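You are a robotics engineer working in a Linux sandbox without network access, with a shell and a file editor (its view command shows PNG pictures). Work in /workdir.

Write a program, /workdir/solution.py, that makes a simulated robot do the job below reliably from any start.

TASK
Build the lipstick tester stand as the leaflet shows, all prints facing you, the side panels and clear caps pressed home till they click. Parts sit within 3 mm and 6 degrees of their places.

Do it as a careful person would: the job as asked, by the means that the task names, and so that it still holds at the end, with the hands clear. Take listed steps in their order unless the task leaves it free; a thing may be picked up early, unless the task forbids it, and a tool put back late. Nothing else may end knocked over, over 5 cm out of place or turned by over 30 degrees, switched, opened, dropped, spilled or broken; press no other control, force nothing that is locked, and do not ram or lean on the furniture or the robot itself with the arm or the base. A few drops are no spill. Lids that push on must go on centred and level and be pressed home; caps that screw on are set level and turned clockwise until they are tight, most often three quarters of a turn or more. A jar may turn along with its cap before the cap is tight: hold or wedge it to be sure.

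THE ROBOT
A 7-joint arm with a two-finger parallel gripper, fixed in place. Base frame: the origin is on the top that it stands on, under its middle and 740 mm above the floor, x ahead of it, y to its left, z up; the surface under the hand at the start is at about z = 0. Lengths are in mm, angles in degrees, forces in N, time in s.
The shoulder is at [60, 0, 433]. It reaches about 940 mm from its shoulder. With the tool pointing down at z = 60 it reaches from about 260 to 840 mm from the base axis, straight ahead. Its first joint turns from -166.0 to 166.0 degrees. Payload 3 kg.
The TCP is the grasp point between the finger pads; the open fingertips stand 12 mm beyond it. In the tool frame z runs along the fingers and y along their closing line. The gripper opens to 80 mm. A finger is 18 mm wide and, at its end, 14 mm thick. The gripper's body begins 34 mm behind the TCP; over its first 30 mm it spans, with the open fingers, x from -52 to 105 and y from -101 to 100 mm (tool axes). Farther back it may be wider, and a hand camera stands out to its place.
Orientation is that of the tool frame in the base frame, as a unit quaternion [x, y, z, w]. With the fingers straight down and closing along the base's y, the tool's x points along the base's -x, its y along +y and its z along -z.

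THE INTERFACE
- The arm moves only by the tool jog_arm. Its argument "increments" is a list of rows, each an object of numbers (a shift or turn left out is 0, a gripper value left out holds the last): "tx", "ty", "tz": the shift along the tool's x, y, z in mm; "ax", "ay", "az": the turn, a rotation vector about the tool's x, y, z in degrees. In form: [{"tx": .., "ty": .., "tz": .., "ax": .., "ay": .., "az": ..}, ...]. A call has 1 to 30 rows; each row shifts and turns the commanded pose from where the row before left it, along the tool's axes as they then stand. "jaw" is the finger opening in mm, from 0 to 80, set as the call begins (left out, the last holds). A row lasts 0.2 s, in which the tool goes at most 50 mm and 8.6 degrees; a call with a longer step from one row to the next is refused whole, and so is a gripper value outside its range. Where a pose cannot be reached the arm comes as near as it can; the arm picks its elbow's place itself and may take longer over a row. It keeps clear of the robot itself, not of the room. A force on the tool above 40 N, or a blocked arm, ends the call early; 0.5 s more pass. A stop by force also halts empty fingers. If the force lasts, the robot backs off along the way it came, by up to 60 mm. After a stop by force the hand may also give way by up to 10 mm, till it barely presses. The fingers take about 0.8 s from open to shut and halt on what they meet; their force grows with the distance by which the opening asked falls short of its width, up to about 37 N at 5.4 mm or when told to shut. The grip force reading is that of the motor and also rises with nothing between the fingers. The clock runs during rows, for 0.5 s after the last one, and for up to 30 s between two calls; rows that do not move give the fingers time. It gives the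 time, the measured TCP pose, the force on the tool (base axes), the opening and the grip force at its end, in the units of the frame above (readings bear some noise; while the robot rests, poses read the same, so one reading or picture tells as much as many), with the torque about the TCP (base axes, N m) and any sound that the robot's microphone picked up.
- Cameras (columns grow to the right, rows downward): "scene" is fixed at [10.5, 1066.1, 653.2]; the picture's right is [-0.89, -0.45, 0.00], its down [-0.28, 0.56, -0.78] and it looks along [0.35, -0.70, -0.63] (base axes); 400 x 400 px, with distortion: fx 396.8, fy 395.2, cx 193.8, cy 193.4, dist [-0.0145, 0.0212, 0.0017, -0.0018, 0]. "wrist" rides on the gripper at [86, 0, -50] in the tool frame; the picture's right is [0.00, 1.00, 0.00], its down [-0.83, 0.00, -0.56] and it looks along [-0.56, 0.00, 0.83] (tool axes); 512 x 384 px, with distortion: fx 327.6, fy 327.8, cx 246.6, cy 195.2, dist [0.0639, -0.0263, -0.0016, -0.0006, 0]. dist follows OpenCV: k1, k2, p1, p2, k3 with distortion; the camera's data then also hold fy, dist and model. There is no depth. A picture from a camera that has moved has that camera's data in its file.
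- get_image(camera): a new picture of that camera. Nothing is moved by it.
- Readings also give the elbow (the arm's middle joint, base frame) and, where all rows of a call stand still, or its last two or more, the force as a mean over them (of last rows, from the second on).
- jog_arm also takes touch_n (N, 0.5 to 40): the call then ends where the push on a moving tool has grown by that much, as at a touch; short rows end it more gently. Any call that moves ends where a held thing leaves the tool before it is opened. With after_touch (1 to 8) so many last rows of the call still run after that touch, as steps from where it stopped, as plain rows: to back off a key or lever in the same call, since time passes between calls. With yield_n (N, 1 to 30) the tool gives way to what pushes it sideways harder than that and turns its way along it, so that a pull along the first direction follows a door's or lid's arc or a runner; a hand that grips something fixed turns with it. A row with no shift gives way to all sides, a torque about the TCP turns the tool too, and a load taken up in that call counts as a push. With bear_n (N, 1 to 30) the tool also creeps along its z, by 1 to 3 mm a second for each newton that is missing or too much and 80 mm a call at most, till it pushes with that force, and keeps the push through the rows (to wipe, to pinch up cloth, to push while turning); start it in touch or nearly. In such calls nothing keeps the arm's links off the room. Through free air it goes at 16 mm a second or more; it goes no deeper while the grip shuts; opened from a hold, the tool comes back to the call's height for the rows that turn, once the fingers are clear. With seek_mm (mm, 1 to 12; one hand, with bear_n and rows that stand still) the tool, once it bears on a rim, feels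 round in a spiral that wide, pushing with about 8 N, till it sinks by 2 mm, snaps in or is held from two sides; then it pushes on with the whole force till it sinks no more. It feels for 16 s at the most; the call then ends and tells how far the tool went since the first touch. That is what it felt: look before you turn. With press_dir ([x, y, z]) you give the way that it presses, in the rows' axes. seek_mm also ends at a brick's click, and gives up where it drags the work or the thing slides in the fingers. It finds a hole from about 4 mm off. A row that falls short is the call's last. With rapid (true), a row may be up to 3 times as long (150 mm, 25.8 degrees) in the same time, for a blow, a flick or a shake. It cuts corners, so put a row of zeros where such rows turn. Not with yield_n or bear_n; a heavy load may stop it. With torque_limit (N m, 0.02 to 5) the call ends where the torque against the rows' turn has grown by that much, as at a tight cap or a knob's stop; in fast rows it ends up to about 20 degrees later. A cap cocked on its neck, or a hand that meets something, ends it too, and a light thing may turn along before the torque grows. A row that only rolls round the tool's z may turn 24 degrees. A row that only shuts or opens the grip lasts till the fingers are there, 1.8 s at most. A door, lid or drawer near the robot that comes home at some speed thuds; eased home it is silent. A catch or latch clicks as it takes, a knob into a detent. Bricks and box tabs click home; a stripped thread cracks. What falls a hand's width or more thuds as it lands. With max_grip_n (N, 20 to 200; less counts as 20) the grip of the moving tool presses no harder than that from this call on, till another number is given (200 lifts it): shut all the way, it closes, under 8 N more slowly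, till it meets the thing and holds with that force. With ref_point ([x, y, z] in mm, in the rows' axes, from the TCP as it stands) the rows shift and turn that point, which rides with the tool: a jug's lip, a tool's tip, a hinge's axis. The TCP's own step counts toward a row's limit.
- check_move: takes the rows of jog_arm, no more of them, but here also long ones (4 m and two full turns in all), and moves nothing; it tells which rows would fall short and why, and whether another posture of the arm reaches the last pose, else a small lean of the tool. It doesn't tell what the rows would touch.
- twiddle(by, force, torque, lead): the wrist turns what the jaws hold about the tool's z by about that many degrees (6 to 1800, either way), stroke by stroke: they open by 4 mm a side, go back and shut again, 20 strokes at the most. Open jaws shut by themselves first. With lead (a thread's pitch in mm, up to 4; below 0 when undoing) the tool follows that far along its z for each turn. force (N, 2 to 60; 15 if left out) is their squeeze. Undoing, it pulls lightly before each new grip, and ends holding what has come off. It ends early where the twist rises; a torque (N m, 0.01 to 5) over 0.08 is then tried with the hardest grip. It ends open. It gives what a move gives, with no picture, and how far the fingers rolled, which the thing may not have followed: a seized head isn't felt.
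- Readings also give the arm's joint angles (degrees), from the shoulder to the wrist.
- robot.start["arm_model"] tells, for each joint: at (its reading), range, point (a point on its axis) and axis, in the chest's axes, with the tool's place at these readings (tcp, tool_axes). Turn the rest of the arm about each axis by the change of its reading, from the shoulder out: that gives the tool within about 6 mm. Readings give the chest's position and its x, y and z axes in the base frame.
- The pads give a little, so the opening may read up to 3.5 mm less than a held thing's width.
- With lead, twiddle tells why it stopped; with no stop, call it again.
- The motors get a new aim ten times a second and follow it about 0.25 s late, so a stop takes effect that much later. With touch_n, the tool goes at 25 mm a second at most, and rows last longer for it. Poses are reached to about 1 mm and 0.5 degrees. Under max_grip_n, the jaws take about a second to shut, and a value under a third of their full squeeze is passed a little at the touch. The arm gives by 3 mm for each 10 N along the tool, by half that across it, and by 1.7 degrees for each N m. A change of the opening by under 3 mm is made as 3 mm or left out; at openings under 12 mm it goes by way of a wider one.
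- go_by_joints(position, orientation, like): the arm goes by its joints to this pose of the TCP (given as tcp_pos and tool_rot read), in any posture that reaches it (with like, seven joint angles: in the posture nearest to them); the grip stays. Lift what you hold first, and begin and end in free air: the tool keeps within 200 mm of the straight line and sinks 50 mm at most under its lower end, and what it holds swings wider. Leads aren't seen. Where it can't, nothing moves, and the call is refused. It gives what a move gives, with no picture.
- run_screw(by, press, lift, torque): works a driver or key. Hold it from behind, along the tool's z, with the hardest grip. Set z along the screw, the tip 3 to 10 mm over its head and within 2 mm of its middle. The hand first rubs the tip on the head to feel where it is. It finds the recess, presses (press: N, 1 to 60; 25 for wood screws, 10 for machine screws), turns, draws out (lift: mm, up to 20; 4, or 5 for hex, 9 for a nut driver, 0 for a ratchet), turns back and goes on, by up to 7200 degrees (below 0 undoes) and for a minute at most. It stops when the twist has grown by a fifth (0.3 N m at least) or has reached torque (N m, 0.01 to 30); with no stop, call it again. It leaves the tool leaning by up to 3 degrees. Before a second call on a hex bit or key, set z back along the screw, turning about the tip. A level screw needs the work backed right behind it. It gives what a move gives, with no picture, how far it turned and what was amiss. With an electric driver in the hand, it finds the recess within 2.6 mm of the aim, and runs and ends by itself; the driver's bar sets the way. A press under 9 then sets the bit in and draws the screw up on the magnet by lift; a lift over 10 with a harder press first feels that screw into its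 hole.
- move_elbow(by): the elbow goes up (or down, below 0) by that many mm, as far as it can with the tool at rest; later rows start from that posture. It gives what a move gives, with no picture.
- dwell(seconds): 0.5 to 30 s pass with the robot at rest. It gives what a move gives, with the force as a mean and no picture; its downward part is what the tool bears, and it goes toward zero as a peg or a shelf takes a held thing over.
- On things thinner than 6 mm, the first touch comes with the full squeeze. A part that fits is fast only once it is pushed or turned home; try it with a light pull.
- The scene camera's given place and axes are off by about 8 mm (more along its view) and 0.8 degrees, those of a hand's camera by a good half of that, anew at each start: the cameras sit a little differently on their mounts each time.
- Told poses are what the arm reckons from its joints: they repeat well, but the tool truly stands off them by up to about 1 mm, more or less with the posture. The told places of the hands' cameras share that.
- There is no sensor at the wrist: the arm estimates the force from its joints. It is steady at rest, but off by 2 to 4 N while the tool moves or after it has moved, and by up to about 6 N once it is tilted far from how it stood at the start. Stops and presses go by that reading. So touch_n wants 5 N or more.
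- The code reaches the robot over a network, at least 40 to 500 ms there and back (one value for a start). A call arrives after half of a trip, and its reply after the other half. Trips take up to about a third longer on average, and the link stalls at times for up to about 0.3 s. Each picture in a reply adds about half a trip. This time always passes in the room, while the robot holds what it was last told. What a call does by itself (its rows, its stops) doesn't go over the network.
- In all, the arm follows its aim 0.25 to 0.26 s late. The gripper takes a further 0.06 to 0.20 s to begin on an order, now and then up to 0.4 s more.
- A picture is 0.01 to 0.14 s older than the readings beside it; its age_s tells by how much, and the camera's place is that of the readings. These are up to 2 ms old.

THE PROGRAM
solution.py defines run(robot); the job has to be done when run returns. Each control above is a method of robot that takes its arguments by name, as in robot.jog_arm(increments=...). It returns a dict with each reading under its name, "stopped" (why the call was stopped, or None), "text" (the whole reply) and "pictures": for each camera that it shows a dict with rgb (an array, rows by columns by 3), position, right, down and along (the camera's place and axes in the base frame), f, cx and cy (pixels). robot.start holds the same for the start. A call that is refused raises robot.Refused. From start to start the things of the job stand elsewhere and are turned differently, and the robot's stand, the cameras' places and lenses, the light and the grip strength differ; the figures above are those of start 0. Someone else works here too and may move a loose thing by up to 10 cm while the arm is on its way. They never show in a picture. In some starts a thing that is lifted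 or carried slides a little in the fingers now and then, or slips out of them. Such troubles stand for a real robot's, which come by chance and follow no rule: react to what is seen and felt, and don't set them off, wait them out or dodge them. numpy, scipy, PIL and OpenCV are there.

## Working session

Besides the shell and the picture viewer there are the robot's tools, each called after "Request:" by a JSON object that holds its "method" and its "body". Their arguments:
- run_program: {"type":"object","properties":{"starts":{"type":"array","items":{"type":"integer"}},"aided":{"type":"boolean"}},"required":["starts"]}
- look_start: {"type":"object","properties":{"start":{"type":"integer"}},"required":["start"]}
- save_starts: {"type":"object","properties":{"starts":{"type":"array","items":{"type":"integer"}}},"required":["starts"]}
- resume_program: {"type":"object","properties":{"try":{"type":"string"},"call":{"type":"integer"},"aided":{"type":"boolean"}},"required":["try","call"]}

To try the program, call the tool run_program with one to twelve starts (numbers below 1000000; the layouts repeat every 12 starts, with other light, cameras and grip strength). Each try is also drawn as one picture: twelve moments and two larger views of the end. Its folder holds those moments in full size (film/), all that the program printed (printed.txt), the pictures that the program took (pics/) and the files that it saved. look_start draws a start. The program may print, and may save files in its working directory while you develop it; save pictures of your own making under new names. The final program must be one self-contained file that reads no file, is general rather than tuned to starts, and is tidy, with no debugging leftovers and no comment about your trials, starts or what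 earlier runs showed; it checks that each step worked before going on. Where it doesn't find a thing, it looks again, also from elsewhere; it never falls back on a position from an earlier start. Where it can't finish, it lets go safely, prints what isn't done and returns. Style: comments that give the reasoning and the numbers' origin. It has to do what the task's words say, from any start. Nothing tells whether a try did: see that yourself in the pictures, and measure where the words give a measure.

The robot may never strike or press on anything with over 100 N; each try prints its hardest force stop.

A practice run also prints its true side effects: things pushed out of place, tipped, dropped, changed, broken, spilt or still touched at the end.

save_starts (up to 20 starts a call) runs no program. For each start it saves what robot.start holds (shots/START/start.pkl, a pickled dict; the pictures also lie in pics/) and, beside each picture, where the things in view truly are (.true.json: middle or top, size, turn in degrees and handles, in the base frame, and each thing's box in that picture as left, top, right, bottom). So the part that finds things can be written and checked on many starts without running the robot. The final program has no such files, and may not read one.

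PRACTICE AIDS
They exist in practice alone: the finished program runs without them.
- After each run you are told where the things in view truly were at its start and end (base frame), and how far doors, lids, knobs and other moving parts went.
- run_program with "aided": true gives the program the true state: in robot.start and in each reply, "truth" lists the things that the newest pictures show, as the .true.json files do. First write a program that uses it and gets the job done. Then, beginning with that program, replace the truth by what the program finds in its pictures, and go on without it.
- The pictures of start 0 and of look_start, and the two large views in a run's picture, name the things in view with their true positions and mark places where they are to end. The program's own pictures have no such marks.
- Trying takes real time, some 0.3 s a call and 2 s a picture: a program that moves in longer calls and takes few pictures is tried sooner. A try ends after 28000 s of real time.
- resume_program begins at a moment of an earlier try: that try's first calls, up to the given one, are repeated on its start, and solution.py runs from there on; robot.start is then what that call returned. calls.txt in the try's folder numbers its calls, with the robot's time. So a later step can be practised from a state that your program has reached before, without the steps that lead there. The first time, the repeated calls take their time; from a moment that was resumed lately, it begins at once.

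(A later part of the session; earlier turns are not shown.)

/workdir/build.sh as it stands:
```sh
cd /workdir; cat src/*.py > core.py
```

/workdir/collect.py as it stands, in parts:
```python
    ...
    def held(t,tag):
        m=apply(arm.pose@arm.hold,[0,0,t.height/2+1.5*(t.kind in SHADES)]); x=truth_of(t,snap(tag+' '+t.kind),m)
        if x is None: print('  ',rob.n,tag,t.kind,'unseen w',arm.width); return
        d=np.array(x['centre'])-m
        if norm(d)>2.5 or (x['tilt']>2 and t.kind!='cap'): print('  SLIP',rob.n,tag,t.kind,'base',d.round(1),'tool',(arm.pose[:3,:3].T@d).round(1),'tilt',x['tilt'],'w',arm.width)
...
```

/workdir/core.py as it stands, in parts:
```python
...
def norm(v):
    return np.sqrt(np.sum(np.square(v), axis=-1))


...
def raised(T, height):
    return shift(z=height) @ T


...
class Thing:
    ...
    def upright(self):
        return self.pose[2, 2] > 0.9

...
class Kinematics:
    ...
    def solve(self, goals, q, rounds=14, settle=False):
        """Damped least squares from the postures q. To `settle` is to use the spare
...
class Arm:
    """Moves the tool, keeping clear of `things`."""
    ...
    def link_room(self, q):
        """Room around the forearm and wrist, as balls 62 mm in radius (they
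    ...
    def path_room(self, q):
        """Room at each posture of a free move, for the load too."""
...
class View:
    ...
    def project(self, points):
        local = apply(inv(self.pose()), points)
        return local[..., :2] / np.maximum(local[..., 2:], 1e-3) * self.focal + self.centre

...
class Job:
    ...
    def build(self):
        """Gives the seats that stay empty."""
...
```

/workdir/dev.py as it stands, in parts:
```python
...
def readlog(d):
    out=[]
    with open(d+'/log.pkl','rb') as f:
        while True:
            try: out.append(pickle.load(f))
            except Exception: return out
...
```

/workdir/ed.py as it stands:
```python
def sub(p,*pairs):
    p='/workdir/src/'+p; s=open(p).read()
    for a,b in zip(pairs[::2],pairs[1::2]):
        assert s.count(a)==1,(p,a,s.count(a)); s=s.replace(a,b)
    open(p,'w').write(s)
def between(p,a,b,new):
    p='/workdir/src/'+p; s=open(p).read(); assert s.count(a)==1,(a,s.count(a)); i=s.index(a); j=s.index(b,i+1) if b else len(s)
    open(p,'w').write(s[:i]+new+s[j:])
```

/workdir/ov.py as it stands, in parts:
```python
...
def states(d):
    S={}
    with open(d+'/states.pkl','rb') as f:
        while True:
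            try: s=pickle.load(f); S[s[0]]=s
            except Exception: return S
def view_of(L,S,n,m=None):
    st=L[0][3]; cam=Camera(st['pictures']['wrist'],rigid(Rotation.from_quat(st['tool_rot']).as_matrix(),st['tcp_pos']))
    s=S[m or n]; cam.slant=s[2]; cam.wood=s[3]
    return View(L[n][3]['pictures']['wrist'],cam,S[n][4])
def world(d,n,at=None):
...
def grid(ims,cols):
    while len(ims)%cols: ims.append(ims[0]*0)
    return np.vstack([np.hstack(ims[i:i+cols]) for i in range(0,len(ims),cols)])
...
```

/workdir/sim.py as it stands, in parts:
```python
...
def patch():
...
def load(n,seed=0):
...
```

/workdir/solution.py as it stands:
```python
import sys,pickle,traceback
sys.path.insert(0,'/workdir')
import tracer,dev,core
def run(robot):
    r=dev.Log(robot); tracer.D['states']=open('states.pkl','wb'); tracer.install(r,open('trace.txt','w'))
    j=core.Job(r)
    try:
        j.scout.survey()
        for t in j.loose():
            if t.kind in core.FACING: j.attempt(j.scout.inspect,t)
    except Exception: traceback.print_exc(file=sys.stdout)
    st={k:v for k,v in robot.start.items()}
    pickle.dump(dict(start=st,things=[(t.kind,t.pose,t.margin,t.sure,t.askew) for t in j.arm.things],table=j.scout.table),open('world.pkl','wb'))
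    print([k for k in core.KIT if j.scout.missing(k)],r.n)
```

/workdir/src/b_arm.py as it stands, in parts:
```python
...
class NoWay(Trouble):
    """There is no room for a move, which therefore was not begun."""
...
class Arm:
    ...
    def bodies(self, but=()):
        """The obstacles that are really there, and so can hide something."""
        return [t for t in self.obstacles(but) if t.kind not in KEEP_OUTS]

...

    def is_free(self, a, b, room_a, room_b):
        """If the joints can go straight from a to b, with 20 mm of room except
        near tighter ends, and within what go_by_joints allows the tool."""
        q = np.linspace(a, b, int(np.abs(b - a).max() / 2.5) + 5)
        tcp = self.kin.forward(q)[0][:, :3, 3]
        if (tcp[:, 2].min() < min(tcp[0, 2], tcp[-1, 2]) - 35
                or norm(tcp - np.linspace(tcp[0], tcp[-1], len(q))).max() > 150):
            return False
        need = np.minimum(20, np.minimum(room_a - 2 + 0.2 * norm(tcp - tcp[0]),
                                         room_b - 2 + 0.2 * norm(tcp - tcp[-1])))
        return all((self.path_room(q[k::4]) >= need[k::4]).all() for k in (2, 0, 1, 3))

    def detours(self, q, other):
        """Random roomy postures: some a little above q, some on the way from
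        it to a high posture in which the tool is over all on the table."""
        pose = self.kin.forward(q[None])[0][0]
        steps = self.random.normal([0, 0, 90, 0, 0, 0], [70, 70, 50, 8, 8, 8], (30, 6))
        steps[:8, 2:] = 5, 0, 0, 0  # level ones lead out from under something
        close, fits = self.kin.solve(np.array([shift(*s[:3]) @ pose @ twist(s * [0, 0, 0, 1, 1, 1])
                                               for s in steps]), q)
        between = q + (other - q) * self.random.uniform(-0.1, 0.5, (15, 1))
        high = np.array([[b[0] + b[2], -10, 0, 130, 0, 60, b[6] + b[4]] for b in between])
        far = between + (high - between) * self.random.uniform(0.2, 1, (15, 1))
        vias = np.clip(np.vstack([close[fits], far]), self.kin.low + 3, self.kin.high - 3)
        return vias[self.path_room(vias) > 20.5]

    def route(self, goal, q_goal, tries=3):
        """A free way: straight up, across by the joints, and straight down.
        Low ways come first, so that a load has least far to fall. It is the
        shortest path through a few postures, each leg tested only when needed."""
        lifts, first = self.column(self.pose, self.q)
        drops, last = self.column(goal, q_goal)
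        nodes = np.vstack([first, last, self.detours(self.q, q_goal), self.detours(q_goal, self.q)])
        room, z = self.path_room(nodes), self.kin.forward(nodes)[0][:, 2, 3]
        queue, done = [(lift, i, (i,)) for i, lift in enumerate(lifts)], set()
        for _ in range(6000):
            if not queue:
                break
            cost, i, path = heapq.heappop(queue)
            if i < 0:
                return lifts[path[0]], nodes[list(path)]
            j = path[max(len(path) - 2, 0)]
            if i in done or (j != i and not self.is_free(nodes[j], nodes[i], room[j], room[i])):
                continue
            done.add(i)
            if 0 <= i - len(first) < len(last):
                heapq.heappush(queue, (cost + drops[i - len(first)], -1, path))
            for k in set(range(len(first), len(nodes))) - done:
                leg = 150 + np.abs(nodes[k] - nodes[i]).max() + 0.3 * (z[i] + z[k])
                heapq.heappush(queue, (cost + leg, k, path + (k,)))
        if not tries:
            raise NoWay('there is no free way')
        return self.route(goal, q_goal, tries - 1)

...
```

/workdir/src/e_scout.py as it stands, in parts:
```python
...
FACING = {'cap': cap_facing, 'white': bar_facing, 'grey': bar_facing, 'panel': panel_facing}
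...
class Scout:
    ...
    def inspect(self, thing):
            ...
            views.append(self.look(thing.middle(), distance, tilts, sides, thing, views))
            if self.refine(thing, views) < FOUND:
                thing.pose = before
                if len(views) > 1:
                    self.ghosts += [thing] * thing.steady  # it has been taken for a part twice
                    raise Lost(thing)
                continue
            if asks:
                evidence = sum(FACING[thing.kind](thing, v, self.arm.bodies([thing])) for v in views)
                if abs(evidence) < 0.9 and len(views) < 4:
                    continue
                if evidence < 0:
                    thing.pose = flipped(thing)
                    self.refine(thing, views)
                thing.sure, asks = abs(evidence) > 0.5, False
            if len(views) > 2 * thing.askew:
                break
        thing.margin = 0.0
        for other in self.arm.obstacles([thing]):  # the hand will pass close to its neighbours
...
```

```bash
cd /workdir; sleep 240; cat simall.txt; echo "import sys; sys.path.insert(0,'/workdir')
from tracer import run" > solution.py; grep -n "no free way" -B6 -A3 simtr/0_0.txt | cut -c1-200 | head -40;  grep -n "no free way" -B6 -A3 simtr/6_0.txt | cut -c1-200 | head -40
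```

```text
0: left [] calls 562 cpu 133 aside 1 down 7 {'Trying again: there is no free way.': 1}
1: left [] calls 505 cpu 123 aside 1 down 5 {}
2: left [] calls 503 cpu 133 aside 1 down 6 {}
3: left [] calls 511 cpu 127 aside 0 down 5 {}
4: left [] calls 497 cpu 159 aside 0 down 4 {}
5: left [] calls 492 cpu 142 aside 0 down 5 {}
6: left [] calls 492 cpu 149 aside 0 down 2 {'Trying again: there is no free way.': 1}
7: left [] calls 510 cpu 144 aside 0 down 5 {}
8: left ['cap', 'pot', 'card'] calls 435 cpu 149 aside 0 down 4 {'Trying again: no grasp of the cap has room.': 6}
9: left [] calls 457 cpu 137 aside 1 down 4 {}
24-  23     0    9  > inspect panel(275.4 13.1 16.0 y-95.3)
25-  26     0   10   refine panel(275.4 13.1 16.0 y-95.3) [<__main__.V object at 0x7fb933d41bd0>] -> 0.60 now panel(275.4 13.1 16.0 y-95.3)
26-  26     0   10   refine card(381.9 54.6 4.0 y-91.2) [<__main__.V object at 0x7fb933d41bd0>] -> 0.60 now card(381.9 54.6 4.0 y-91.2)
27-  26     0   10  plan panel(275.4 13.1 16.0 y-95.3) (369.5 470.1 8.0 y-89.9) 35 [] 9 -> [way(c5.4 grasp(0 9 56 lean0 c0.0) yaw-5 tilt0  o18) (369.5 470.1 8.0 y-89.9)]
28-  26     0   10  > pick panel(275.4 13.1 16.0 y-95.3) way(c5.4 grasp(0 9 56 lean0 c0.0) yaw-5 tilt0  o18) [<__main__.V object at 0x7fb933d41bd0>]
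29-  38     0   13  > insert seat:panel(-124,-12)
30:  38     0   18  ! insert NoWay there is no free way
31:  38     0   18 ! mount NoWay there is no free way
32-  38     0   18 > set_down (275.4 13.1 16.0 y-95.3)
33-  40     0   18  feel_in (284.4 12.3 72.0 y174.7 t180.0) 10.00 -> [0.00 True]
34-  42     0   18 > mount seat:panel(66,-12)
16-   0     0  404  > inspect panel(224.7 -130.3 16.0 y-140.3)
17-   5     0  406   refine panel(224.7 -130.3 16.0 y-140.3) [<__main__.V object at 0x7fb933dd0dd0>] -> 0.60 now panel(224.7 -130.3 16.0 y-140.3)
18-   5     0  406   refine card(323.2 -185.7 4.0 y-140.0) [<__main__.V object at 0x7fb933dd0dd0>] -> 0.60 now card(323.2 -185.7 4.0 y-140.0)
19-   5     0  406  plan panel(224.7 -130.3 16.0 y-140.3) (578.5 128.2 8.0 y-135.0) 35 [] 9 -> [way(c5.4 grasp(0 9 56 lean0 c0.0) yaw-50 tilt0  o18) (578.5 128.2 8.0 y-135.0)]
20-   5     0  406  > pick panel(224.7 -130.3 16.0 y-140.3) way(c5.4 grasp(0 9 56 lean0 c0.0) yaw-50 tilt0  o18) [<__main__.V object at 0x7fb933dd0dd0>]
21-  16     0  408  > insert seat:panel(-124,-12)
22:  16     0  416  ! insert NoWay there is no free way
23:  16     0  416 ! mount NoWay there is no free way
24-  16     0  416 > set_down (224.7 -130.3 16.0 y-140.3)
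25-  18     0  416  feel_in (230.5 -137.3 72.0 y129.7 t180.0) 10.00 -> [0.00 True]
26-  20     0  416 > mount seat:panel(66,-12)
```

```bash
cd /workdir; cat > nw.py <<'E'
import sys,sim,core,numpy as np
from core import *
np.set_printoptions(precision=1,suppress=True,linewidth=170)
sim.patch(); j=sim.load(int(sys.argv[1])); arm=j.arm
route=Arm.route
def r(s,goal,q,tries=3):
    try: return route(s,goal,q,tries)
    except NoWay:
        if tries==3:
            for pose,qq in ((s.pose,s.q),(goal,q)):
                print('pose',pose[:3,3],'q',qq)
                hs=np.array([0,10,20,30,45,60,75,110,150,200,260.])
                above,fits=s.kin.solve(np.array([raised(pose,h) for h in hs]),qq)
                for h,a,f,room,lr in zip(hs,above,fits,s.path_room(above),s.link_room(above)): print(h,a,f,round(room,1),round(lr,1))
            sys.exit()
        raise
Arm.route=r
j.build()
E
python nw.py 0; python nw.py 6; python - <<'E'
import pickle,glob
w=pickle.load(open(sorted(glob.glob('/workdir/runs/*/world.pkl'))[-1],'rb'))
print(w['start']['arm_model'])
E
```

```text
pose [284.4  12.3  92. ] q [  15.9   25.5   -0.1  154.6  146.4    0.1 -125.3]
0.0 [  15.9   25.5   -0.1  154.6  146.4    0.1 -125.3] True 8.0 32.7
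10.0 [  13.4   23.3    2.3  155.4  145.4   -1.6 -124.6] True 18.0 38.0
20.0 [  10.3   21.1    5.4  156.2  144.4   -3.4 -123.8] True 19.0 38.0
30.0 [   6.1   19.1    9.6  157.   143.5   -5.2 -123.2] True 19.0 38.0
45.0 [  -2.6   16.3   17.9  157.7  143.3   -8.3 -123.7] True 19.0 38.0
60.0 [ -12.6   14.1   26.7  157.8  146.5  -11.4 -128.3] True 19.0 38.0
75.0 [ -19.6   11.8   31.2  157.1  154.4  -14.1 -138.7] True 19.0 38.0
110.0 [ -28.2    5.    34.5  156.   163.5  -20.1 -160.6] False 26.4 38.0
150.0 [  14.4   -3.1  -10.   155.4  163.5  -27.7 -168.7] False 30.0 38.0
200.0 [  33.3  -13.   -25.9  155.   163.5  -32.5 -159.6] False 30.0 38.0
260.0 [  36.1  -22.8  -25.3  151.5  163.5  -32.5 -154.7] False 30.0 38.0
pose [378.5 470.2  99. ] q [ 55.9  38.    0.  120.   -0.   22.   55.9]
0.0 [ 55.9  38.    0.  120.   -0.   22.   55.9] True 23.0 38.0
10.0 [ 55.9  36.6   0.  120.5  -0.   22.9  55.9] True 30.0 38.0
20.0 [ 55.9  35.2   0.  121.   -0.   23.8  55.9] True 30.0 38.0
30.0 [ 55.9  33.8   0.  121.5  -0.   24.8  55.9] True 30.0 38.0
45.0 [ 55.9  31.7   0.  122.1  -0.   26.3  55.9] True 30.0 38.0
60.0 [ 55.9  29.6   0.  122.6  -0.   27.8  55.9] True 30.0 38.0
75.0 [ 55.9  27.6   0.  123.   -0.   29.4  55.9] True 30.0 38.0
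110.0 [ 55.9  23.1   0.  123.5  -0.   33.3  55.9] True 30.0 38.0
150.0 [ 55.9  18.4   0.  123.5  -0.   38.1  55.9] True 30.0 38.0
200.0 [ 55.9  13.1   0.  122.4  -0.   44.5  55.9] True 30.0 38.0
260.0 [ 55.9   7.9   0.  119.7  -0.   52.4  55.8] True 30.0 38.0
pose [ 230.5 -137.3   92. ] q [ -20.5   24.9   -3.1  156.8  141.     2.1 -114. ]
0.0 [ -20.5   24.9   -3.1  156.8  141.     2.1 -114. ] True 8.0 32.1
10.0 [ -23.    22.5   -0.6  157.7  139.5    0.3 -112.7] True 13.8 38.0
20.0 [ -26.5   20.2    3.   158.7  137.7   -1.5 -111.1] True 13.8 38.0
30.0 [ -31.4   17.9    8.1  159.7  135.7   -3.5 -109.2] True 13.8 38.0
45.0 [ -43.6   15.1   20.2  160.9  133.4   -7.1 -107.3] True 13.8 38.0
60.0 [ -59.3   13.5   34.6  160.9  136.2  -11.  -111.9] True 13.8 38.0
75.0 [ -67.    11.5   38.5  159.   148.8  -13.9 -128.3] True 13.8 38.0
110.0 [ -66.2    4.1   30.   156.8  163.5  -19.8 -159.9] False 22.4 38.0
150.0 [ -14.6   -4.4  -22.4  156.7  163.5  -27.4 -163. ] False 24.2 38.0
200.0 [  -2.8  -15.   -30.5  156.4  163.5  -32.5 -152.3] False 28.9 38.0
260.0 [  -4.1  -24.4  -26.2  152.5  163.5  -32.5 -149.7] False 30.0 38.0
pose [584.9 121.9  99. ] q [ 13.1  35.3   0.  126.1  -0.   18.6  58. ]
0.0 [ 13.1  35.3   0.  126.1  -0.   18.6  58. ] True 23.0 38.0
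10.0 [ 13.1  33.7   0.  126.6  -0.   19.6  58. ] True 30.0 38.0
20.0 [ 13.1  32.2   0.  127.1  -0.   20.6  58. ] True 30.0 38.0
30.0 [ 13.1  30.7   0.  127.6  -0.   21.6  58. ] True 30.0 38.0
45.0 [ 13.1  28.5   0.  128.2  -0.   23.2  58. ] True 30.0 38.0
60.0 [ 13.1  26.4   0.  128.7  -0.   24.9  58. ] True 30.0 38.0
75.0 [ 13.1  24.2   0.  129.1  -0.   26.6  58. ] True 30.0 38.0
110.0 [ 13.1  19.5   0.  129.7  -0.   30.8  58. ] True 30.0 38.0
150.0 [ 13.1  14.4   0.  129.6  -0.   35.9  58. ] True 30.0 38.0
200.0 [ 13.1   8.8   0.  128.5  -0.   42.6  58. ] True 30.0 38.0
260.0 [ 13.1   3.3   0.  125.7  -0.   51.   58. ] True 30.0 38.0
{'at': [38.42, 2.64, 0.24, 133.2, -0.01, 44.17, 38.68], 'range': [[-164.0, 164.0], [-99.0, 99.0], [-164.0, 164.0], [6.0, 174.0], [-164.0, 164.0], [-33.0, 179.0], [-209.0, 119.0]], 'point': [[60.0, 0.0, 0.0], [60.0, 0.0, 0.0], [71.4, 9.1, 315.7], [135.8, 60.5, 311.9], [390.8, 264.7, 93.9], [390.8, 264.7, 93.9], [459.5, 319.7, -13.1]], 'axis': [[0.0, 0.0, 1.0], [-0.6214, 0.7835, 0.0], [0.0361, 0.0286, 0.9989], [-0.6247, 0.7808, 0.0002], [0.5439, 0.4353, -0.7174], [-0.6248, 0.7808, 0.0001], [-0.0002, 0.0, -1.0]], 'slides': [False, False, False, False, False, False, False], 'tcp': [459.5, 319.7, -113.1], 'tool_axes': [[-1.0, 0.0002, 0.0002], [0.0002, 1.0, 0.0], [-0.0002, 0.0, -1.0]]}
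```

```bash
cd /workdir; cat simall.txt | tail -3; python - <<'E'
from ed import *
sub('b_arm.py',
'''    def is_free(self, a, b, room_a, room_b):
        """If the joints can go straight from a to b, with 20 mm of room except
        near tighter ends, and within what go_by_joints allows the tool."""''',
'''    def is_free(self, a, b, room_a, room_b, wanted):
        """If the joints can go straight from a to b, with the wanted room except
        near tighter ends, and within what go_by_joints allows the tool."""''',
'''        need = np.minimum(20, np.minimum(room_a - 2 + 0.2 * norm(tcp - tcp[0]),
                                         room_b - 2 + 0.2 * norm(tcp - tcp[-1])))''',
'''        need = np.minimum(wanted, np.minimum(room_a - 2 + 0.2 * norm(tcp - tcp[0]),
                                             room_b - 2 + 0.2 * norm(tcp - tcp[-1])))''',
'''        """Random roomy postures: some a little above q, some on the way from''',
'''        """Random postures: some a little above q, some on the way from''',
'''        vias = np.clip(np.vstack([close[fits], far]), self.kin.low + 3, self.kin.high - 3)
        return vias[self.path_room(vias) > 20.5]

    def route(self, goal, q_goal, tries=3):''',
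'''        return np.clip(np.vstack([close[fits], far]), self.kin.low + 3, self.kin.high - 3)

    def route(self, goal, q_goal, rooms=(20, 20, 12, 12, 8, 8)):''',
'''        shortest path through a few postures, each leg tested only when needed."""''',
'''        shortest path through a few postures, each leg tested only when needed.
        If there is none, other postures are tried, and with less room."""''',
'''        nodes = np.vstack([first, last, self.detours(self.q, q_goal), self.detours(q_goal, self.q)])
''','''        vias = np.vstack([self.detours(first[-1], q_goal), self.detours(last[-1], self.q)])
        nodes = np.vstack([first, last, vias[self.path_room(vias) > rooms[0] + 0.5]])
''',
'''not self.is_free(nodes[j], nodes[i], room[j], room[i])):''','''not self.is_free(nodes[j], nodes[i], room[j], room[i], rooms[0])):''',
'''        if not tries:
            raise NoWay('there is no free way')
        return self.route(goal, q_goal, tries - 1)''','''        if len(rooms) == 1:
            raise NoWay('there is no free way')
        return self.route(goal, q_goal, rooms[1:])''')
E
grep -n "steps = self.random.normal" src/b_arm.py; python why.py 8 cap 2>&1 | tail -20; cat why.py
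```

```text
9: left [] calls 457 cpu 137 aside 1 down 4 {}
10: left [] calls 528 cpu 183 aside 0 down 5 {}
11: left ['grey', 'violet', 'cocoa', 'sand'] calls 149 cpu 59 aside 0 down 6 {'Trying again: there is no free way.': 6}
251:        steps = self.random.normal([0, 0, 90, 0, 0, 0], [70, 70, 50, 8, 8, 8], (30, 6))
ease 5.302840292603871 2.0001436541667474
ease 5.135226891261812 1.9752845036885198
ease 8.817320612563767 8.870345457334324
ease 7.032300858827236 2.018079644259002
ease 4.526295256966825 4.199132273892878
ease inf inf
cap(730.0 270.7 48.8 y77.2 t180.0) (-260.0 -25.3 48.8 y-150.6 t180.0) 24 tools 14 reachable
   grasp(6 0 22 lean135 c3.0) 107 {'tray': -7.0, 'ruby': 3.7} link 11 strain 0.3 True 5.0
   grasp(6 0 22 lean135 c3.0) 92 {'plinth': -0.4, 'tray': -7.0, 'ruby': 4.0} link 26 strain 0.4 True 7.0
   grasp(6 0 22 lean135 c3.0) 17 {'plinth': 4.3, 'tray': -7.0} link 38 strain 4.0 True 14.0
   grasp(6 0 22 lean135 c3.0) 77 {'plinth': -7.5, 'tray': -7.0, 'ruby': 5.2} link 38 strain 0.6 True 9.0
   grasp(6 0 22 lean135 c3.0) 122 {'tray': -7.0, 'coral': 4.0, 'ruby': -8.7} link 6 strain 11.5 False 25.0
   grasp(6 0 22 lean135 c3.0) 62 {'plinth': -9.1, 'tray': -7.0, 'ruby': 6.6} link 38 strain 1.0 True 11.0
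   grasp(6 0 22 lean135 c3.0) 47 {'plinth': -9.1, 'tray': -7.0} link 13 strain 1.3 True 15.0
   grasp(6 0 22 lean135 c3.0) 32 {'plinth': -9.1, 'tray': -7.0} link 38 strain 2.1 True 15.0
# why a thing has no grasp
import sys,sim,tracer
from core import *
def why(j,t,top=8):
    arm=j.arm; rows=[]
    for g in grasps_for(t)+list(awkward_round_grasps(t,arm.random)):
        spins=[0] if not t.round else range(0,360,15) if abs(t.pose[2,2])>.7 else heading(-t.pose[2])+np.array([0,180])
        for s in spins:
            T=t.pose@turn('z',s)@g.pose
            if T[2,2]<-0.6 and abs(T[2,1])<0.3: rows.append((g,T))
    tools=np.array([T for _,T in rows]); q,st=arm.kin.postures(tools); out=[]
    print(tracer.fmt(t),tracer.ps(inv(j.scout.plinth.pose)@t.pose),len(rows),'tools',np.isfinite(st).sum(),'reachable')
    for k in np.nonzero(np.isfinite(st))[0]:
        g,T=rows[k]; paths=np.array([T,T@shift(z=-27),T@shift(z=-55),raised(T,25)]); pts=apply(paths,np.vstack([HAND,fingers(g.width+g.slack+6)]))
        r={o.kind:round(float(room_around(pts,[o]).min()),1) for o in arm.things if o is not t}; r={a:b for a,b in r.items() if b<10}
        qs,f=arm.kin.solve(paths[2:3],q[k]); lr=min(arm.link_room(q[k:k+1])[0],arm.link_room(qs)[0])
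        out.append((min([*r.values(),lr-7,10]),tracer.fmt(g),round(heading(-T[:,0])),r,'link',round(lr),'strain',round(st[k],1),f[0],np.abs(qs-q[k]).max().round()))
    for o in sorted(out,key=lambda o:-o[0])[:top]: print('  ',*o[1:])
if __name__=='__main__':
    a=(list(map(int,sys.argv[1].split(':')))+[0])[:2]; j=sim.load(*a)
    for t in j.loose(sys.argv[2]):
        e=j.planner.ease(t,[]); print('ease',e,j.planner.ease(t,j.loose()))
        if e>10: why(j,t)
```

```bash
cd /workdir; ls runs | tail -22; ls shots | head -30; cat ov.py | head -40
```

```text
025_start0
025_start1
026_start0
026_start1
027_start0
027_start1
027_start10
027_start11
027_start2
027_start3
027_start4
027_start5
027_start6
027_start7
027_start8
027_start9
028_start10
028_start14
028_start19
028_start4
028_start6
028_start8
0
1
10
11
12
13
14
15
16
17
18
19
2
20
21
22
23
3
4
5
6
7
8
9
# overlay the program's beliefs on logged pictures: ov.py DIR n n n ...
import sys,pickle,cv2,numpy as np,dev,core
from core import *
def states(d):
    S={}
    with open(d+'/states.pkl','rb') as f:
        while True:
            try: s=pickle.load(f); S[s[0]]=s
            except Exception: return S
def view_of(L,S,n,m=None):
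    st=L[0][3]; cam=Camera(st['pictures']['wrist'],rigid(Rotation.from_quat(st['tool_rot']).as_matrix(),st['tcp_pos']))
    s=S[m or n]; cam.slant=s[2]; cam.wood=s[3]
    return View(L[n][3]['pictures']['wrist'],cam,S[n][4])
def world(d,n,at=None):
    L=dev.readlog(d); S=states(d); s=S[max(k for k in S if k<=n)]
    class R: start=L[0][3]
    j=Job(R); arm=j.arm
    arm.things=[Thing(k,p,{'leaflet':4,'easel':5,'rack':2,'mount':4,'column':10}.get(k,1.0 if k in KIT else 0)) for k,p in s[1]]
    if len(s)>6:
        for t,x in zip(arm.things,s[6]): t.margin,t.sure,t.askew=x
        j.scout.table=s[7]
    j.scout.camera.slant,j.scout.camera.wood=s[2],s[3]
    j.scout.plinth=next((t for t in arm.things if t.kind=='plinth'),None)
    arm.take([e[3] for e in L[:(at or n)+1] if 'tcp_pos' in e[3]][-1]); arm.aim=arm.pose
    return j,L,S
def draw(v,things,sc=1):
    im=cv2.resize(v.rgb.astype(np.uint8),None,fx=sc,fy=sc,interpolation=cv2.INTER_CUBIC)
    for t in things:
        if t.coloured:
            p=outline(t,v,[o for o in things if o.kind not in('unseen','goods','sign','easel')])[1]
            for x,y in ((p+0.5)*sc-0.5).round().astype(int): cv2.circle(im,(int(x),int(y)),0 if sc<2 else 1,(0,255,0),-1)
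    return im
def grid(ims,cols):
    while len(ims)%cols: ims.append(ims[0]*0)
    return np.vstack([np.hstack(ims[i:i+cols]) for i in range(0,len(ims),cols)])
if __name__=='__main__':
    d=sys.argv[1]; L=dev.readlog(d); S=states(d); ims=[]; a=sys.argv[2:]
    sc=2 if len(a)<3 else 1
    for x in a:
        raw=x.endswith('r'); x=x.rstrip('r')
```

```bash
cd /workdir; grep -n "cap(7[23]" runs/028_start8/trace.txt | cut -c1-170; grep -n "cap(7[23]" runs/027_start8/trace.txt | cut -c1-170 | head
```

```text
34:  61    84   22  search cap [V11 V13 V16 V18 V21 V24] arr -> [cap(729.2 270.2 5.0 y77.2) 0.39]
78: 101   155   33  refine cap(729.2 270.2 5.0 y77.2) [V101] -> 0.18 now cap(732.0 270.2 5.0 y77.2)
85: 104   158   33  refine cap(729.2 270.2 5.0 y77.2) [V104] -> 0.21 now cap(729.4 270.7 5.0 y77.2)
94: 114   174   35 > inspect cap(729.2 270.2 5.0 y77.2)
95: 116   177   35  refine cap(729.2 270.2 5.0 y77.2) [V116] -> 0.21 now cap(730.4 270.9 5.0 y77.2)
96: 116   177   35  facing cap(730.4 270.9 5.0 y77.2) V116 -0.10
97: 120   182   36  refine cap(730.4 270.9 5.0 y77.2) [V116 V120] -> 0.25 now cap(730.2 271.1 5.0 y77.2)
98: 120   182   36  facing cap(730.2 271.1 5.0 y77.2) V116 -0.07
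99: 120   182   36  facing cap(730.2 271.1 5.0 y77.2) V120 0.02
100: 124   188   37  refine cap(730.2 271.1 5.0 y77.2) [V116 V120 V124] -> 0.24 now cap(730.1 270.8 5.0 y77.2)
101: 124   188   37  facing cap(730.1 270.8 5.0 y77.2) V116 -0.10
102: 124   188   37  facing cap(730.1 270.8 5.0 y77.2) V120 -0.03
103: 124   188   37  facing cap(730.1 270.8 5.0 y77.2) V124 -0.13
104: 130   198   38  refine cap(730.1 270.8 5.0 y77.2) [V116 V120 V124 V130] -> 0.26 now cap(730.0 270.7 5.0 y77.2)
105: 130   198   38  facing cap(730.0 270.7 5.0 y77.2) V116 -0.13
106: 130   198   38  facing cap(730.0 270.7 5.0 y77.2) V120 -0.05
107: 130   198   38  facing cap(730.0 270.7 5.0 y77.2) V124 -0.12
108: 130   198   38  facing cap(730.0 270.7 5.0 y77.2) V130 -0.04
109: 130   198   38  refine cap(730.0 270.7 48.8 y77.2 t180.0) [V116 V120 V124 V130] -> 0.26 now cap(730.0 270.7 48.8 y77.2 t180.0)
```

```bash
cd /workdir; python - <<'E'
import ov,dev,cv2,numpy as np
from core import *
d='runs/028_start8'; L=dev.readlog(d); S=ov.states(d); ims=[]
for n in (101,104,116,120,124,130):
    v=ov.view_of(L,S,n); p=v.project(np.array([730,270.7,25.]))
    M=np.array([[5,0,200-5*p[0]],[0,5,200-5*p[1]]]); ims.append(cv2.warpAffine(v.rgb.astype(np.uint8),M,(400,400),flags=cv2.INTER_CUBIC))
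cv2.imwrite('v/ov.png',ov.grid(ims,3)[...,::-1])
E
python - <<'E'
import json,glob
for s in (8,20):
  for f in glob.glob(f'/workdir/shots/{s}/pics/*.true.json'):
    j=json.load(open(f)); 
    for t in (j if isinstance(j,list) else j.get('things',[])):
        if 'cap' in str(t.get('name',t)): print(s,f[-20:],t)
E
```

```text
8 /000_wrist.true.json {'name': 'clear lipstick cap', 'centre': [499.0, 160.0, 11.0], 'size': [21.0, 21.0, 44.0], 'yaw': -117.0, 'tilt': 90, 'foot_top_z': [0.0, 21.0], 'box': [76, 88, 125, 124]}
8 /000_wrist.true.json {'name': 'clear lipstick cap', 'centre': [730.0, 271.0, 27.0], 'size': [21.0, 21.0, 44.0], 'yaw': -135.0, 'tilt': 0, 'foot_top_z': [5.0, 49.0], 'box': [203, 252, 221, 280]}
8 /000_wrist.true.json {'name': 'clear lipstick cap', 'centre': [553.0, 296.0, 11.0], 'size': [21.0, 21.0, 44.0], 'yaw': 154.0, 'tilt': 90, 'foot_top_z': [0.0, 21.0], 'box': [211, 131, 241, 170]}
8 /000_scene.true.json {'name': 'clear lipstick cap', 'centre': [499.0, 160.0, 11.0], 'size': [21.0, 21.0, 44.0], 'yaw': -117.0, 'tilt': 90, 'foot_top_z': [0.0, 21.0], 'box': [195, 199, 204, 217]}
8 /000_scene.true.json {'name': 'clear lipstick cap', 'centre': [730.0, 271.0, 27.0], 'size': [21.0, 21.0, 44.0], 'yaw': -135.0, 'tilt': 0, 'foot_top_z': [5.0, 49.0], 'box': [131, 266, 142, 283]}
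8 /000_scene.true.json {'name': 'clear lipstick cap', 'centre': [553.0, 296.0, 11.0], 'size': [21.0, 21.0, 44.0], 'yaw': 154.0, 'tilt': 90, 'foot_top_z': [0.0, 21.0], 'box': [201, 248, 222, 259]}
20 /000_wrist.true.json {'name': 'clear lipstick cap', 'centre': [499.0, 160.0, 11.0], 'size': [21.0, 21.0, 44.0], 'yaw': -117.0, 'tilt': 90, 'foot_top_z': [0.0, 21.0]}
20 /000_wrist.true.json {'name': 'clear lipstick cap', 'centre': [730.0, 271.0, 27.0], 'size': [21.0, 21.0, 44.0], 'yaw': -135.0, 'tilt': 0, 'foot_top_z': [5.0, 49.0]}
20 /000_wrist.true.json {'name': 'clear lipstick cap', 'centre': [553.0, 296.0, 11.0], 'size': [21.0, 21.0, 44.0], 'yaw': 154.0, 'tilt': 90, 'foot_top_z': [0.0, 21.0]}
20 /000_scene.true.json {'name': 'clear lipstick cap', 'centre': [499.0, 160.0, 11.0], 'size': [21.0, 21.0, 44.0], 'yaw': -117.0, 'tilt': 90, 'foot_top_z': [0.0, 21.0], 'box': [201, 208, 211, 224]}
20 /000_scene.true.json {'name': 'clear lipstick cap', 'centre': [730.0, 271.0, 27.0], 'size': [21.0, 21.0, 44.0], 'yaw': -135.0, 'tilt': 0, 'foot_top_z': [5.0, 49.0], 'box': [130, 267, 140, 281]}
20 /000_scene.true.json {'name': 'clear lipstick cap', 'centre': [553.0, 296.0, 11.0], 'size': [21.0, 21.0, 44.0], 'yaw': 154.0, 'tilt': 90, 'foot_top_z': [0.0, 21.0], 'box': [197, 260, 215, 269]}
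```

View /workdir/v/ov.png

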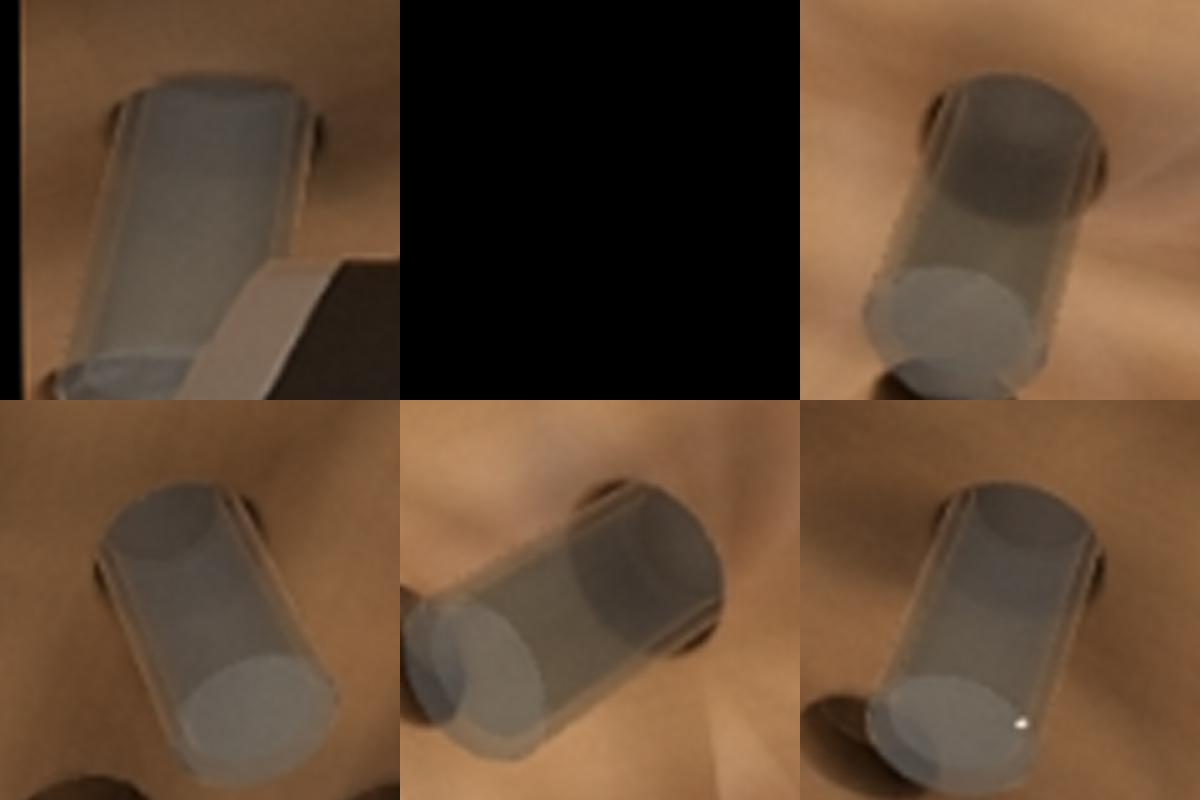

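```bash
cd /workdir; python - <<'E'
from ed import *
sub('e_scout.py',
'''                evidence = sum(FACING[thing.kind](thing, v, self.arm.bodies([thing])) for v in views)
''','''                evidence = sum(FACING[thing.kind](thing, v, self.arm.bodies([thing])) for v in views)
                evidence += 1.2 * (thing.round and thing.upright())  # a standing cap is hardly ever on its lid
''')
sub('b_arm.py','''self.random.normal([0, 0, 90, 0, 0, 0], [70, 70, 50, 8, 8, 8], (30, 6))''','''self.random.normal([0, 0, 50, 0, 0, 0], [70, 70, 50, 8, 8, 8], (30, 6))''',
'''np.vstack([self.detours(first[-1], q_goal), self.detours(last[-1], self.q)])''','''np.vstack([self.detours(first[min(3, len(first) - 1)], q_goal),
                          self.detours(last[min(3, len(last) - 1)], self.q)])''')
E
sed -i 's/^    for k,p,m,sure,askew in w\[.things.\]:/&\n        if k=="cap" and p[2,2]<-0.9: p=flipped(Thing(k,p))/' sim.py
sh build.sh; python nw.py 11; grep -n "grey" simtr/11_0.txt | head -12 | cut -c1-220
```

```text
55:  58     0  731 > mount seat:grey(-28,16)
56:  58     0  731  > inspect grey(89.6 289.2 0.0 y-92.8)
57:  61     0  732   refine grey(89.6 289.2 0.0 y-92.8) [<__main__.V object at 0x7fb933dd2630>] -> 0.60 now grey(89.6 289.2 0.0 y-92.8)
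58:  61     0  733  plan grey(89.6 289.2 0.0 y-92.8) (386.9 369.8 70.0 y-87.8) 45 [] 9 -> [way(c0.3 grasp(0 0 16 lean10 c0.2) yaw-93 tilt10  o46) (386.9 369.8 70.0 y-87.8)]
59:  61     0  733  > pick grey(89.6 289.2 0.0 y-92.8) way(c0.3 grasp(0 0 16 lean10 c0.2) yaw-93 tilt10  o46) [<__main__.V object at 0x7fb933dd2630>]
60:  70     0  734  > insert seat:grey(-28,16)
65:  74     0  736 > mount seat:grey(-28,16)
66:  74     0  736  > inspect grey(89.6 289.2 0.0 y-92.8)
67:  77     0  738   refine grey(89.6 289.2 0.0 y-92.8) [<__main__.V object at 0x7fb933dd21b0>] -> 0.60 now grey(89.6 289.2 0.0 y-92.8)
68:  77     0  738  plan grey(89.6 289.2 0.0 y-92.8) (386.9 369.8 70.0 y-87.8) 45 [] 9 -> [way(c0.3 grasp(0 0 16 lean10 c0.2) yaw-93 tilt10  o46) (386.9 369.8 70.0 y-87.8)]
69:  77     0  738  > pick grey(89.6 289.2 0.0 y-92.8) way(c0.3 grasp(0 0 16 lean10 c0.2) yaw-93 tilt10  o46) [<__main__.V object at 0x7fb933dd21b0>]
70:  85     0  738  > insert seat:grey(-28,16)Traceback (most recent call last):
  File "/workdir/nw.py", line 18, in <module>
    j.build()
    ~~~~~~~^^
  File "/workdir/core.py", line 1766, in build
    todo = [seat for seat in todo if not self.attempt(self.mount, seat)]
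                                         ~~~~~~~~~~~~^^^^^^^^^^^^^^^^^^
  File "/workdir/core.py", line 1738, in attempt
    action(*arguments)
    ~~~~~~^^^^^^^^^^^^
  File "/workdir/core.py", line 1707, in mount
    views = self.scout.inspect(thing)
  File "/workdir/core.py", line 1409, in inspect
    views.append(self.look(thing.middle(), distance, tilts, sides, thing, views))
                 ~~~~~~~~~^^^^^^^^^^^^^^^^^^^^^^^^^^^^^^^^^^^^^^^^^^^^^^^^^^^^^^
  File "/workdir/core.py", line 1179, in look
    arm.travel(tools[k], q[k])
    ~~~~~~~~~~^^^^^^^^^^^^^^^^
  File "/workdir/core.py", line 596, in travel
    lift, stops = self.route(goal, q_goal)
                  ~~~~~~~~~~^^^^^^^^^^^^^^
  File "/workdir/nw.py", line 7, in r
    try: return route(s,goal,q,tries)
                ~~~~~^^^^^^^^^^^^^^^^
  File "/workdir/core.py", line 561, in route
    nodes = np.vstack([first, last, vias[self.path_room(vias) > rooms[0] + 0.5]])
                                                                ~~~~~^^^
TypeError: 'int' object is not subscriptable
```

```bash
cd /workdir; cat > nw.py <<'E'
import sys,sim,core,numpy as np
from core import *
np.set_printoptions(precision=1,suppress=True,linewidth=170)
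sim.patch(); j=sim.load(*map(int,sys.argv[1].split(':'))); arm=j.arm
route=Arm.route
def r(s,goal,q,*a):
    try: return route(s,goal,q,*a)
    except NoWay:
        if not a:
            for pose,qq in ((s.pose,s.q),(goal,q)):
                print('pose',pose[:3,3],'q',qq,s.held and s.held.kind)
                hs=np.array([0,10,20,30,45,60,75,110,150,200,260.])
                above,fits=s.kin.solve(np.array([raised(pose,h) for h in hs]),qq)
                for h,a,f,room,lr in zip(hs,above,fits,s.path_room(above),s.link_room(above)): print(h,a,f,round(room,1),round(lr,1))
            sys.exit()
        raise
Arm.route=r
print([s.kind for s in j.build()])
E
time python nw.py 11
```

```text
[]
real	2m34.892s
user	2m34.200s
sys	0m0.656s
```

Request:
{"method": "run_program", "body": {"starts": [2,3]}}

```text
start 2: the program ran to its end; ended at 1834 s after 923 calls; force stops 0; side effects: none; picture: runs/029_start2/film.png
truly, at the start (base frame, mm): lipstick stand plinth middle [597.0, 91.0, 10.0], turned -141.0 degrees; white tier bar middle [460.0, 253.0, 9.0], turned -132.0 degrees; ruby tester lipstick middle [469.0, 470.0, 38.0], turned 7.0 degrees; coral tester lipstick middle [890.0, 231.0, 38.0], turned -159.0 degrees; peony tester lipstick middle [796.0, 230.0, 38.0], turned -130.0 degrees; grey tier bar middle [525.0, 202.0, 9.0], turned -130.0 degrees; violet tester lipstick middle [840.0, 273.0, 38.0], turned 134.0 degrees; cocoa tester lipstick middle [803.0, 179.0, 38.0], turned 31.0 degrees; sand tester lipstick middle [398.0, 314.0, 38.0], turned -55.0 degrees; header card middle [431.0, -134.0, 104.0], turned -137.0 degrees; applicator pot middle [323.0, 251.0, 27.0], turned 19.0 degrees; stepped side panel middle [388.0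, -28.0, 58.0], turned -137.0 degrees; stepped side panel middle [329.0, -82.0, 58.0], turned -137.0 degrees; clear lipstick cap middle [546.0, 507.0, 11.0], turned 82.0 degrees; clear lipstick cap middle [612.0, 320.0, 11.0], turned 153.0 degrees; clear lipstick cap middle [619.0, 526.0, 11.0], turned -122.0 degrees
truly, at the end (base frame, mm): lipstick stand plinth middle [597.0, 91.0, 10.0], turned -141.0 degrees; white tier bar middle [595.0, 140.0, 43.0], turned -141.0 degrees; ruby tester lipstick middle [638.0, 175.0, 76.0], turned 164.0 degrees; coral tester lipstick middle [595.0, 140.0, 76.0], turned -172.0 degrees; peony tester lipstick middle [553.0, 105.0, 76.0], turned -145.0 degrees; grey tier bar middle [630.0, 97.0, 79.0], turned -141.0 degrees; violet tester lipstick middle [673.0, 132.0, 112.0], turned -61.0 degrees; cocoa tester lipstick middle [631.0, 97.0, 112.0], turned 106.0 degrees; sand tester lipstick middle [588.0, 62.0, 112.0], turned -106.0 degrees; header card middle [660.0, 59.0, 106.0], turned -141.0 degrees; applicator pot middle [494.0, 42.0, 37.0], turned 98.0 degrees; stepped side panel middle [538.0, 59.0, 50.0], turned -141.0 degrees; stepped side panel middle [685.0, 179.0, 50.0], turned -141.0 degrees; clear lipstick cap middle [631.0, 97.0, 132.0], turned -165.0 degrees; clear lipstick cap middle [588.0, 62.0, 132.0], turned 69.0 degrees; clear lipstick cap middle [638.0, 175.0, 96.0], turned 47.0 degrees
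Trying again: no grasp of the coral has room.
Trying again: it does not go in.
Looking again: the cap is not where it should be.
Looking again: the cap is not where it should be.
Looking again: the card is not where it should be.
Trying again: the card is not to be seen.
Trying again: there is no place to look from.
Trying again: there is no place to look from.
Trying again: there is no place to look from.
Trying again: there is no place to look from.
Trying again: there is no place to look from.
Not done: cap, card
calls 923 time 1833.3 cpu 254
plinth (597.4 91.7 -0.0 y-140.7)

start 3: the program ran to its end; ended at 1193 s after 732 calls; force stops 0; side effects: none; picture: runs/029_start3/film.png
truly, at the start (base frame, mm): lipstick stand plinth middle [349.0, -391.0, 10.0], turned -180.0 degrees; white tier bar middle [331.0, -165.0, 9.0], turned 175.0 degrees; ruby tester lipstick middle [713.0, -215.0, 38.0], turned 89.0 degrees; coral tester lipstick middle [485.0, -237.0, 38.0], turned 149.0 degrees; peony tester lipstick middle [546.0, -178.0, 38.0], turned 90.0 degrees; grey tier bar middle [308.0, -252.0, 9.0], turned 178.0 degrees; violet tester lipstick middle [622.0, -468.0, 38.0], turned -132.0 degrees; cocoa tester lipstick middle [686.0, -534.0, 38.0], turned 87.0 degrees; sand tester lipstick middle [490.0, -123.0, 38.0], turned 171.0 degrees; header card middle [78.0, -364.0, 104.0], turned 179.0 degrees; applicator pot middle [177.0, -100.0, 27.0], turned 20.0 degrees; stepped side panel middle [119.0, -258.0, 58.0], turned 179.0 degrees; stepped side panel middle [39.0, -257.0, 58.0], turned 179.0 degrees; clear lipstick cap middle [732.0, -314.0, 11.0], turned -35.0 degrees; clear lipstick cap middle [541.0, -460.0, 11.0],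 turned 16.0 degrees; clear lipstick cap middle [613.0, -119.0, 11.0], turned 46.0 degrees
truly, at the end (base frame, mm): lipstick stand plinth middle [350.0, -391.0, 10.0], turned -180.0 degrees; white tier bar middle [378.0, -351.0, 43.0], turned -180.0 degrees; ruby tester lipstick middle [433.0, -351.0, 76.0], turned -157.0 degrees; coral tester lipstick middle [378.0, -351.0, 76.0], turned -99.0 degrees; peony tester lipstick middle [323.0, -351.0, 76.0], turned -111.0 degrees; grey tier bar middle [379.0, -407.0, 79.0], turned -180.0 degrees; violet tester lipstick middle [433.0, -407.0, 112.0], turned 7.0 degrees; cocoa tester lipstick middle [379.0, -408.0, 112.0], turned -114.0 degrees; sand tester lipstick middle [324.0, -408.0, 112.0], turned 58.0 degrees; header card middle [378.0, -451.0, 106.0], turned -180.0 degrees; applicator pot middle [238.0, -365.0, 37.0], turned 165.0 degrees; stepped side panel middle [283.0, -379.0, 50.0], turned -179.0 degrees; stepped side panel middle [473.0, -378.0, 50.0], turned -180.0 degrees; clear lipstick cap middle [378.0, -351.0, 96.0], turned 105.0 degrees; clear lipstick cap middle [324.0, -408.0, 132.0], turned -119.0 degrees; clear lipstick cap middle [379.0, -408.0, 132.0], turned -86.0 degrees
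Looking again: the pot is not where it should be.
The stand is built.
calls 732 time 1192.9 cpu 201
plinth (349.2 -390.7 0.0 y-179.5)
```

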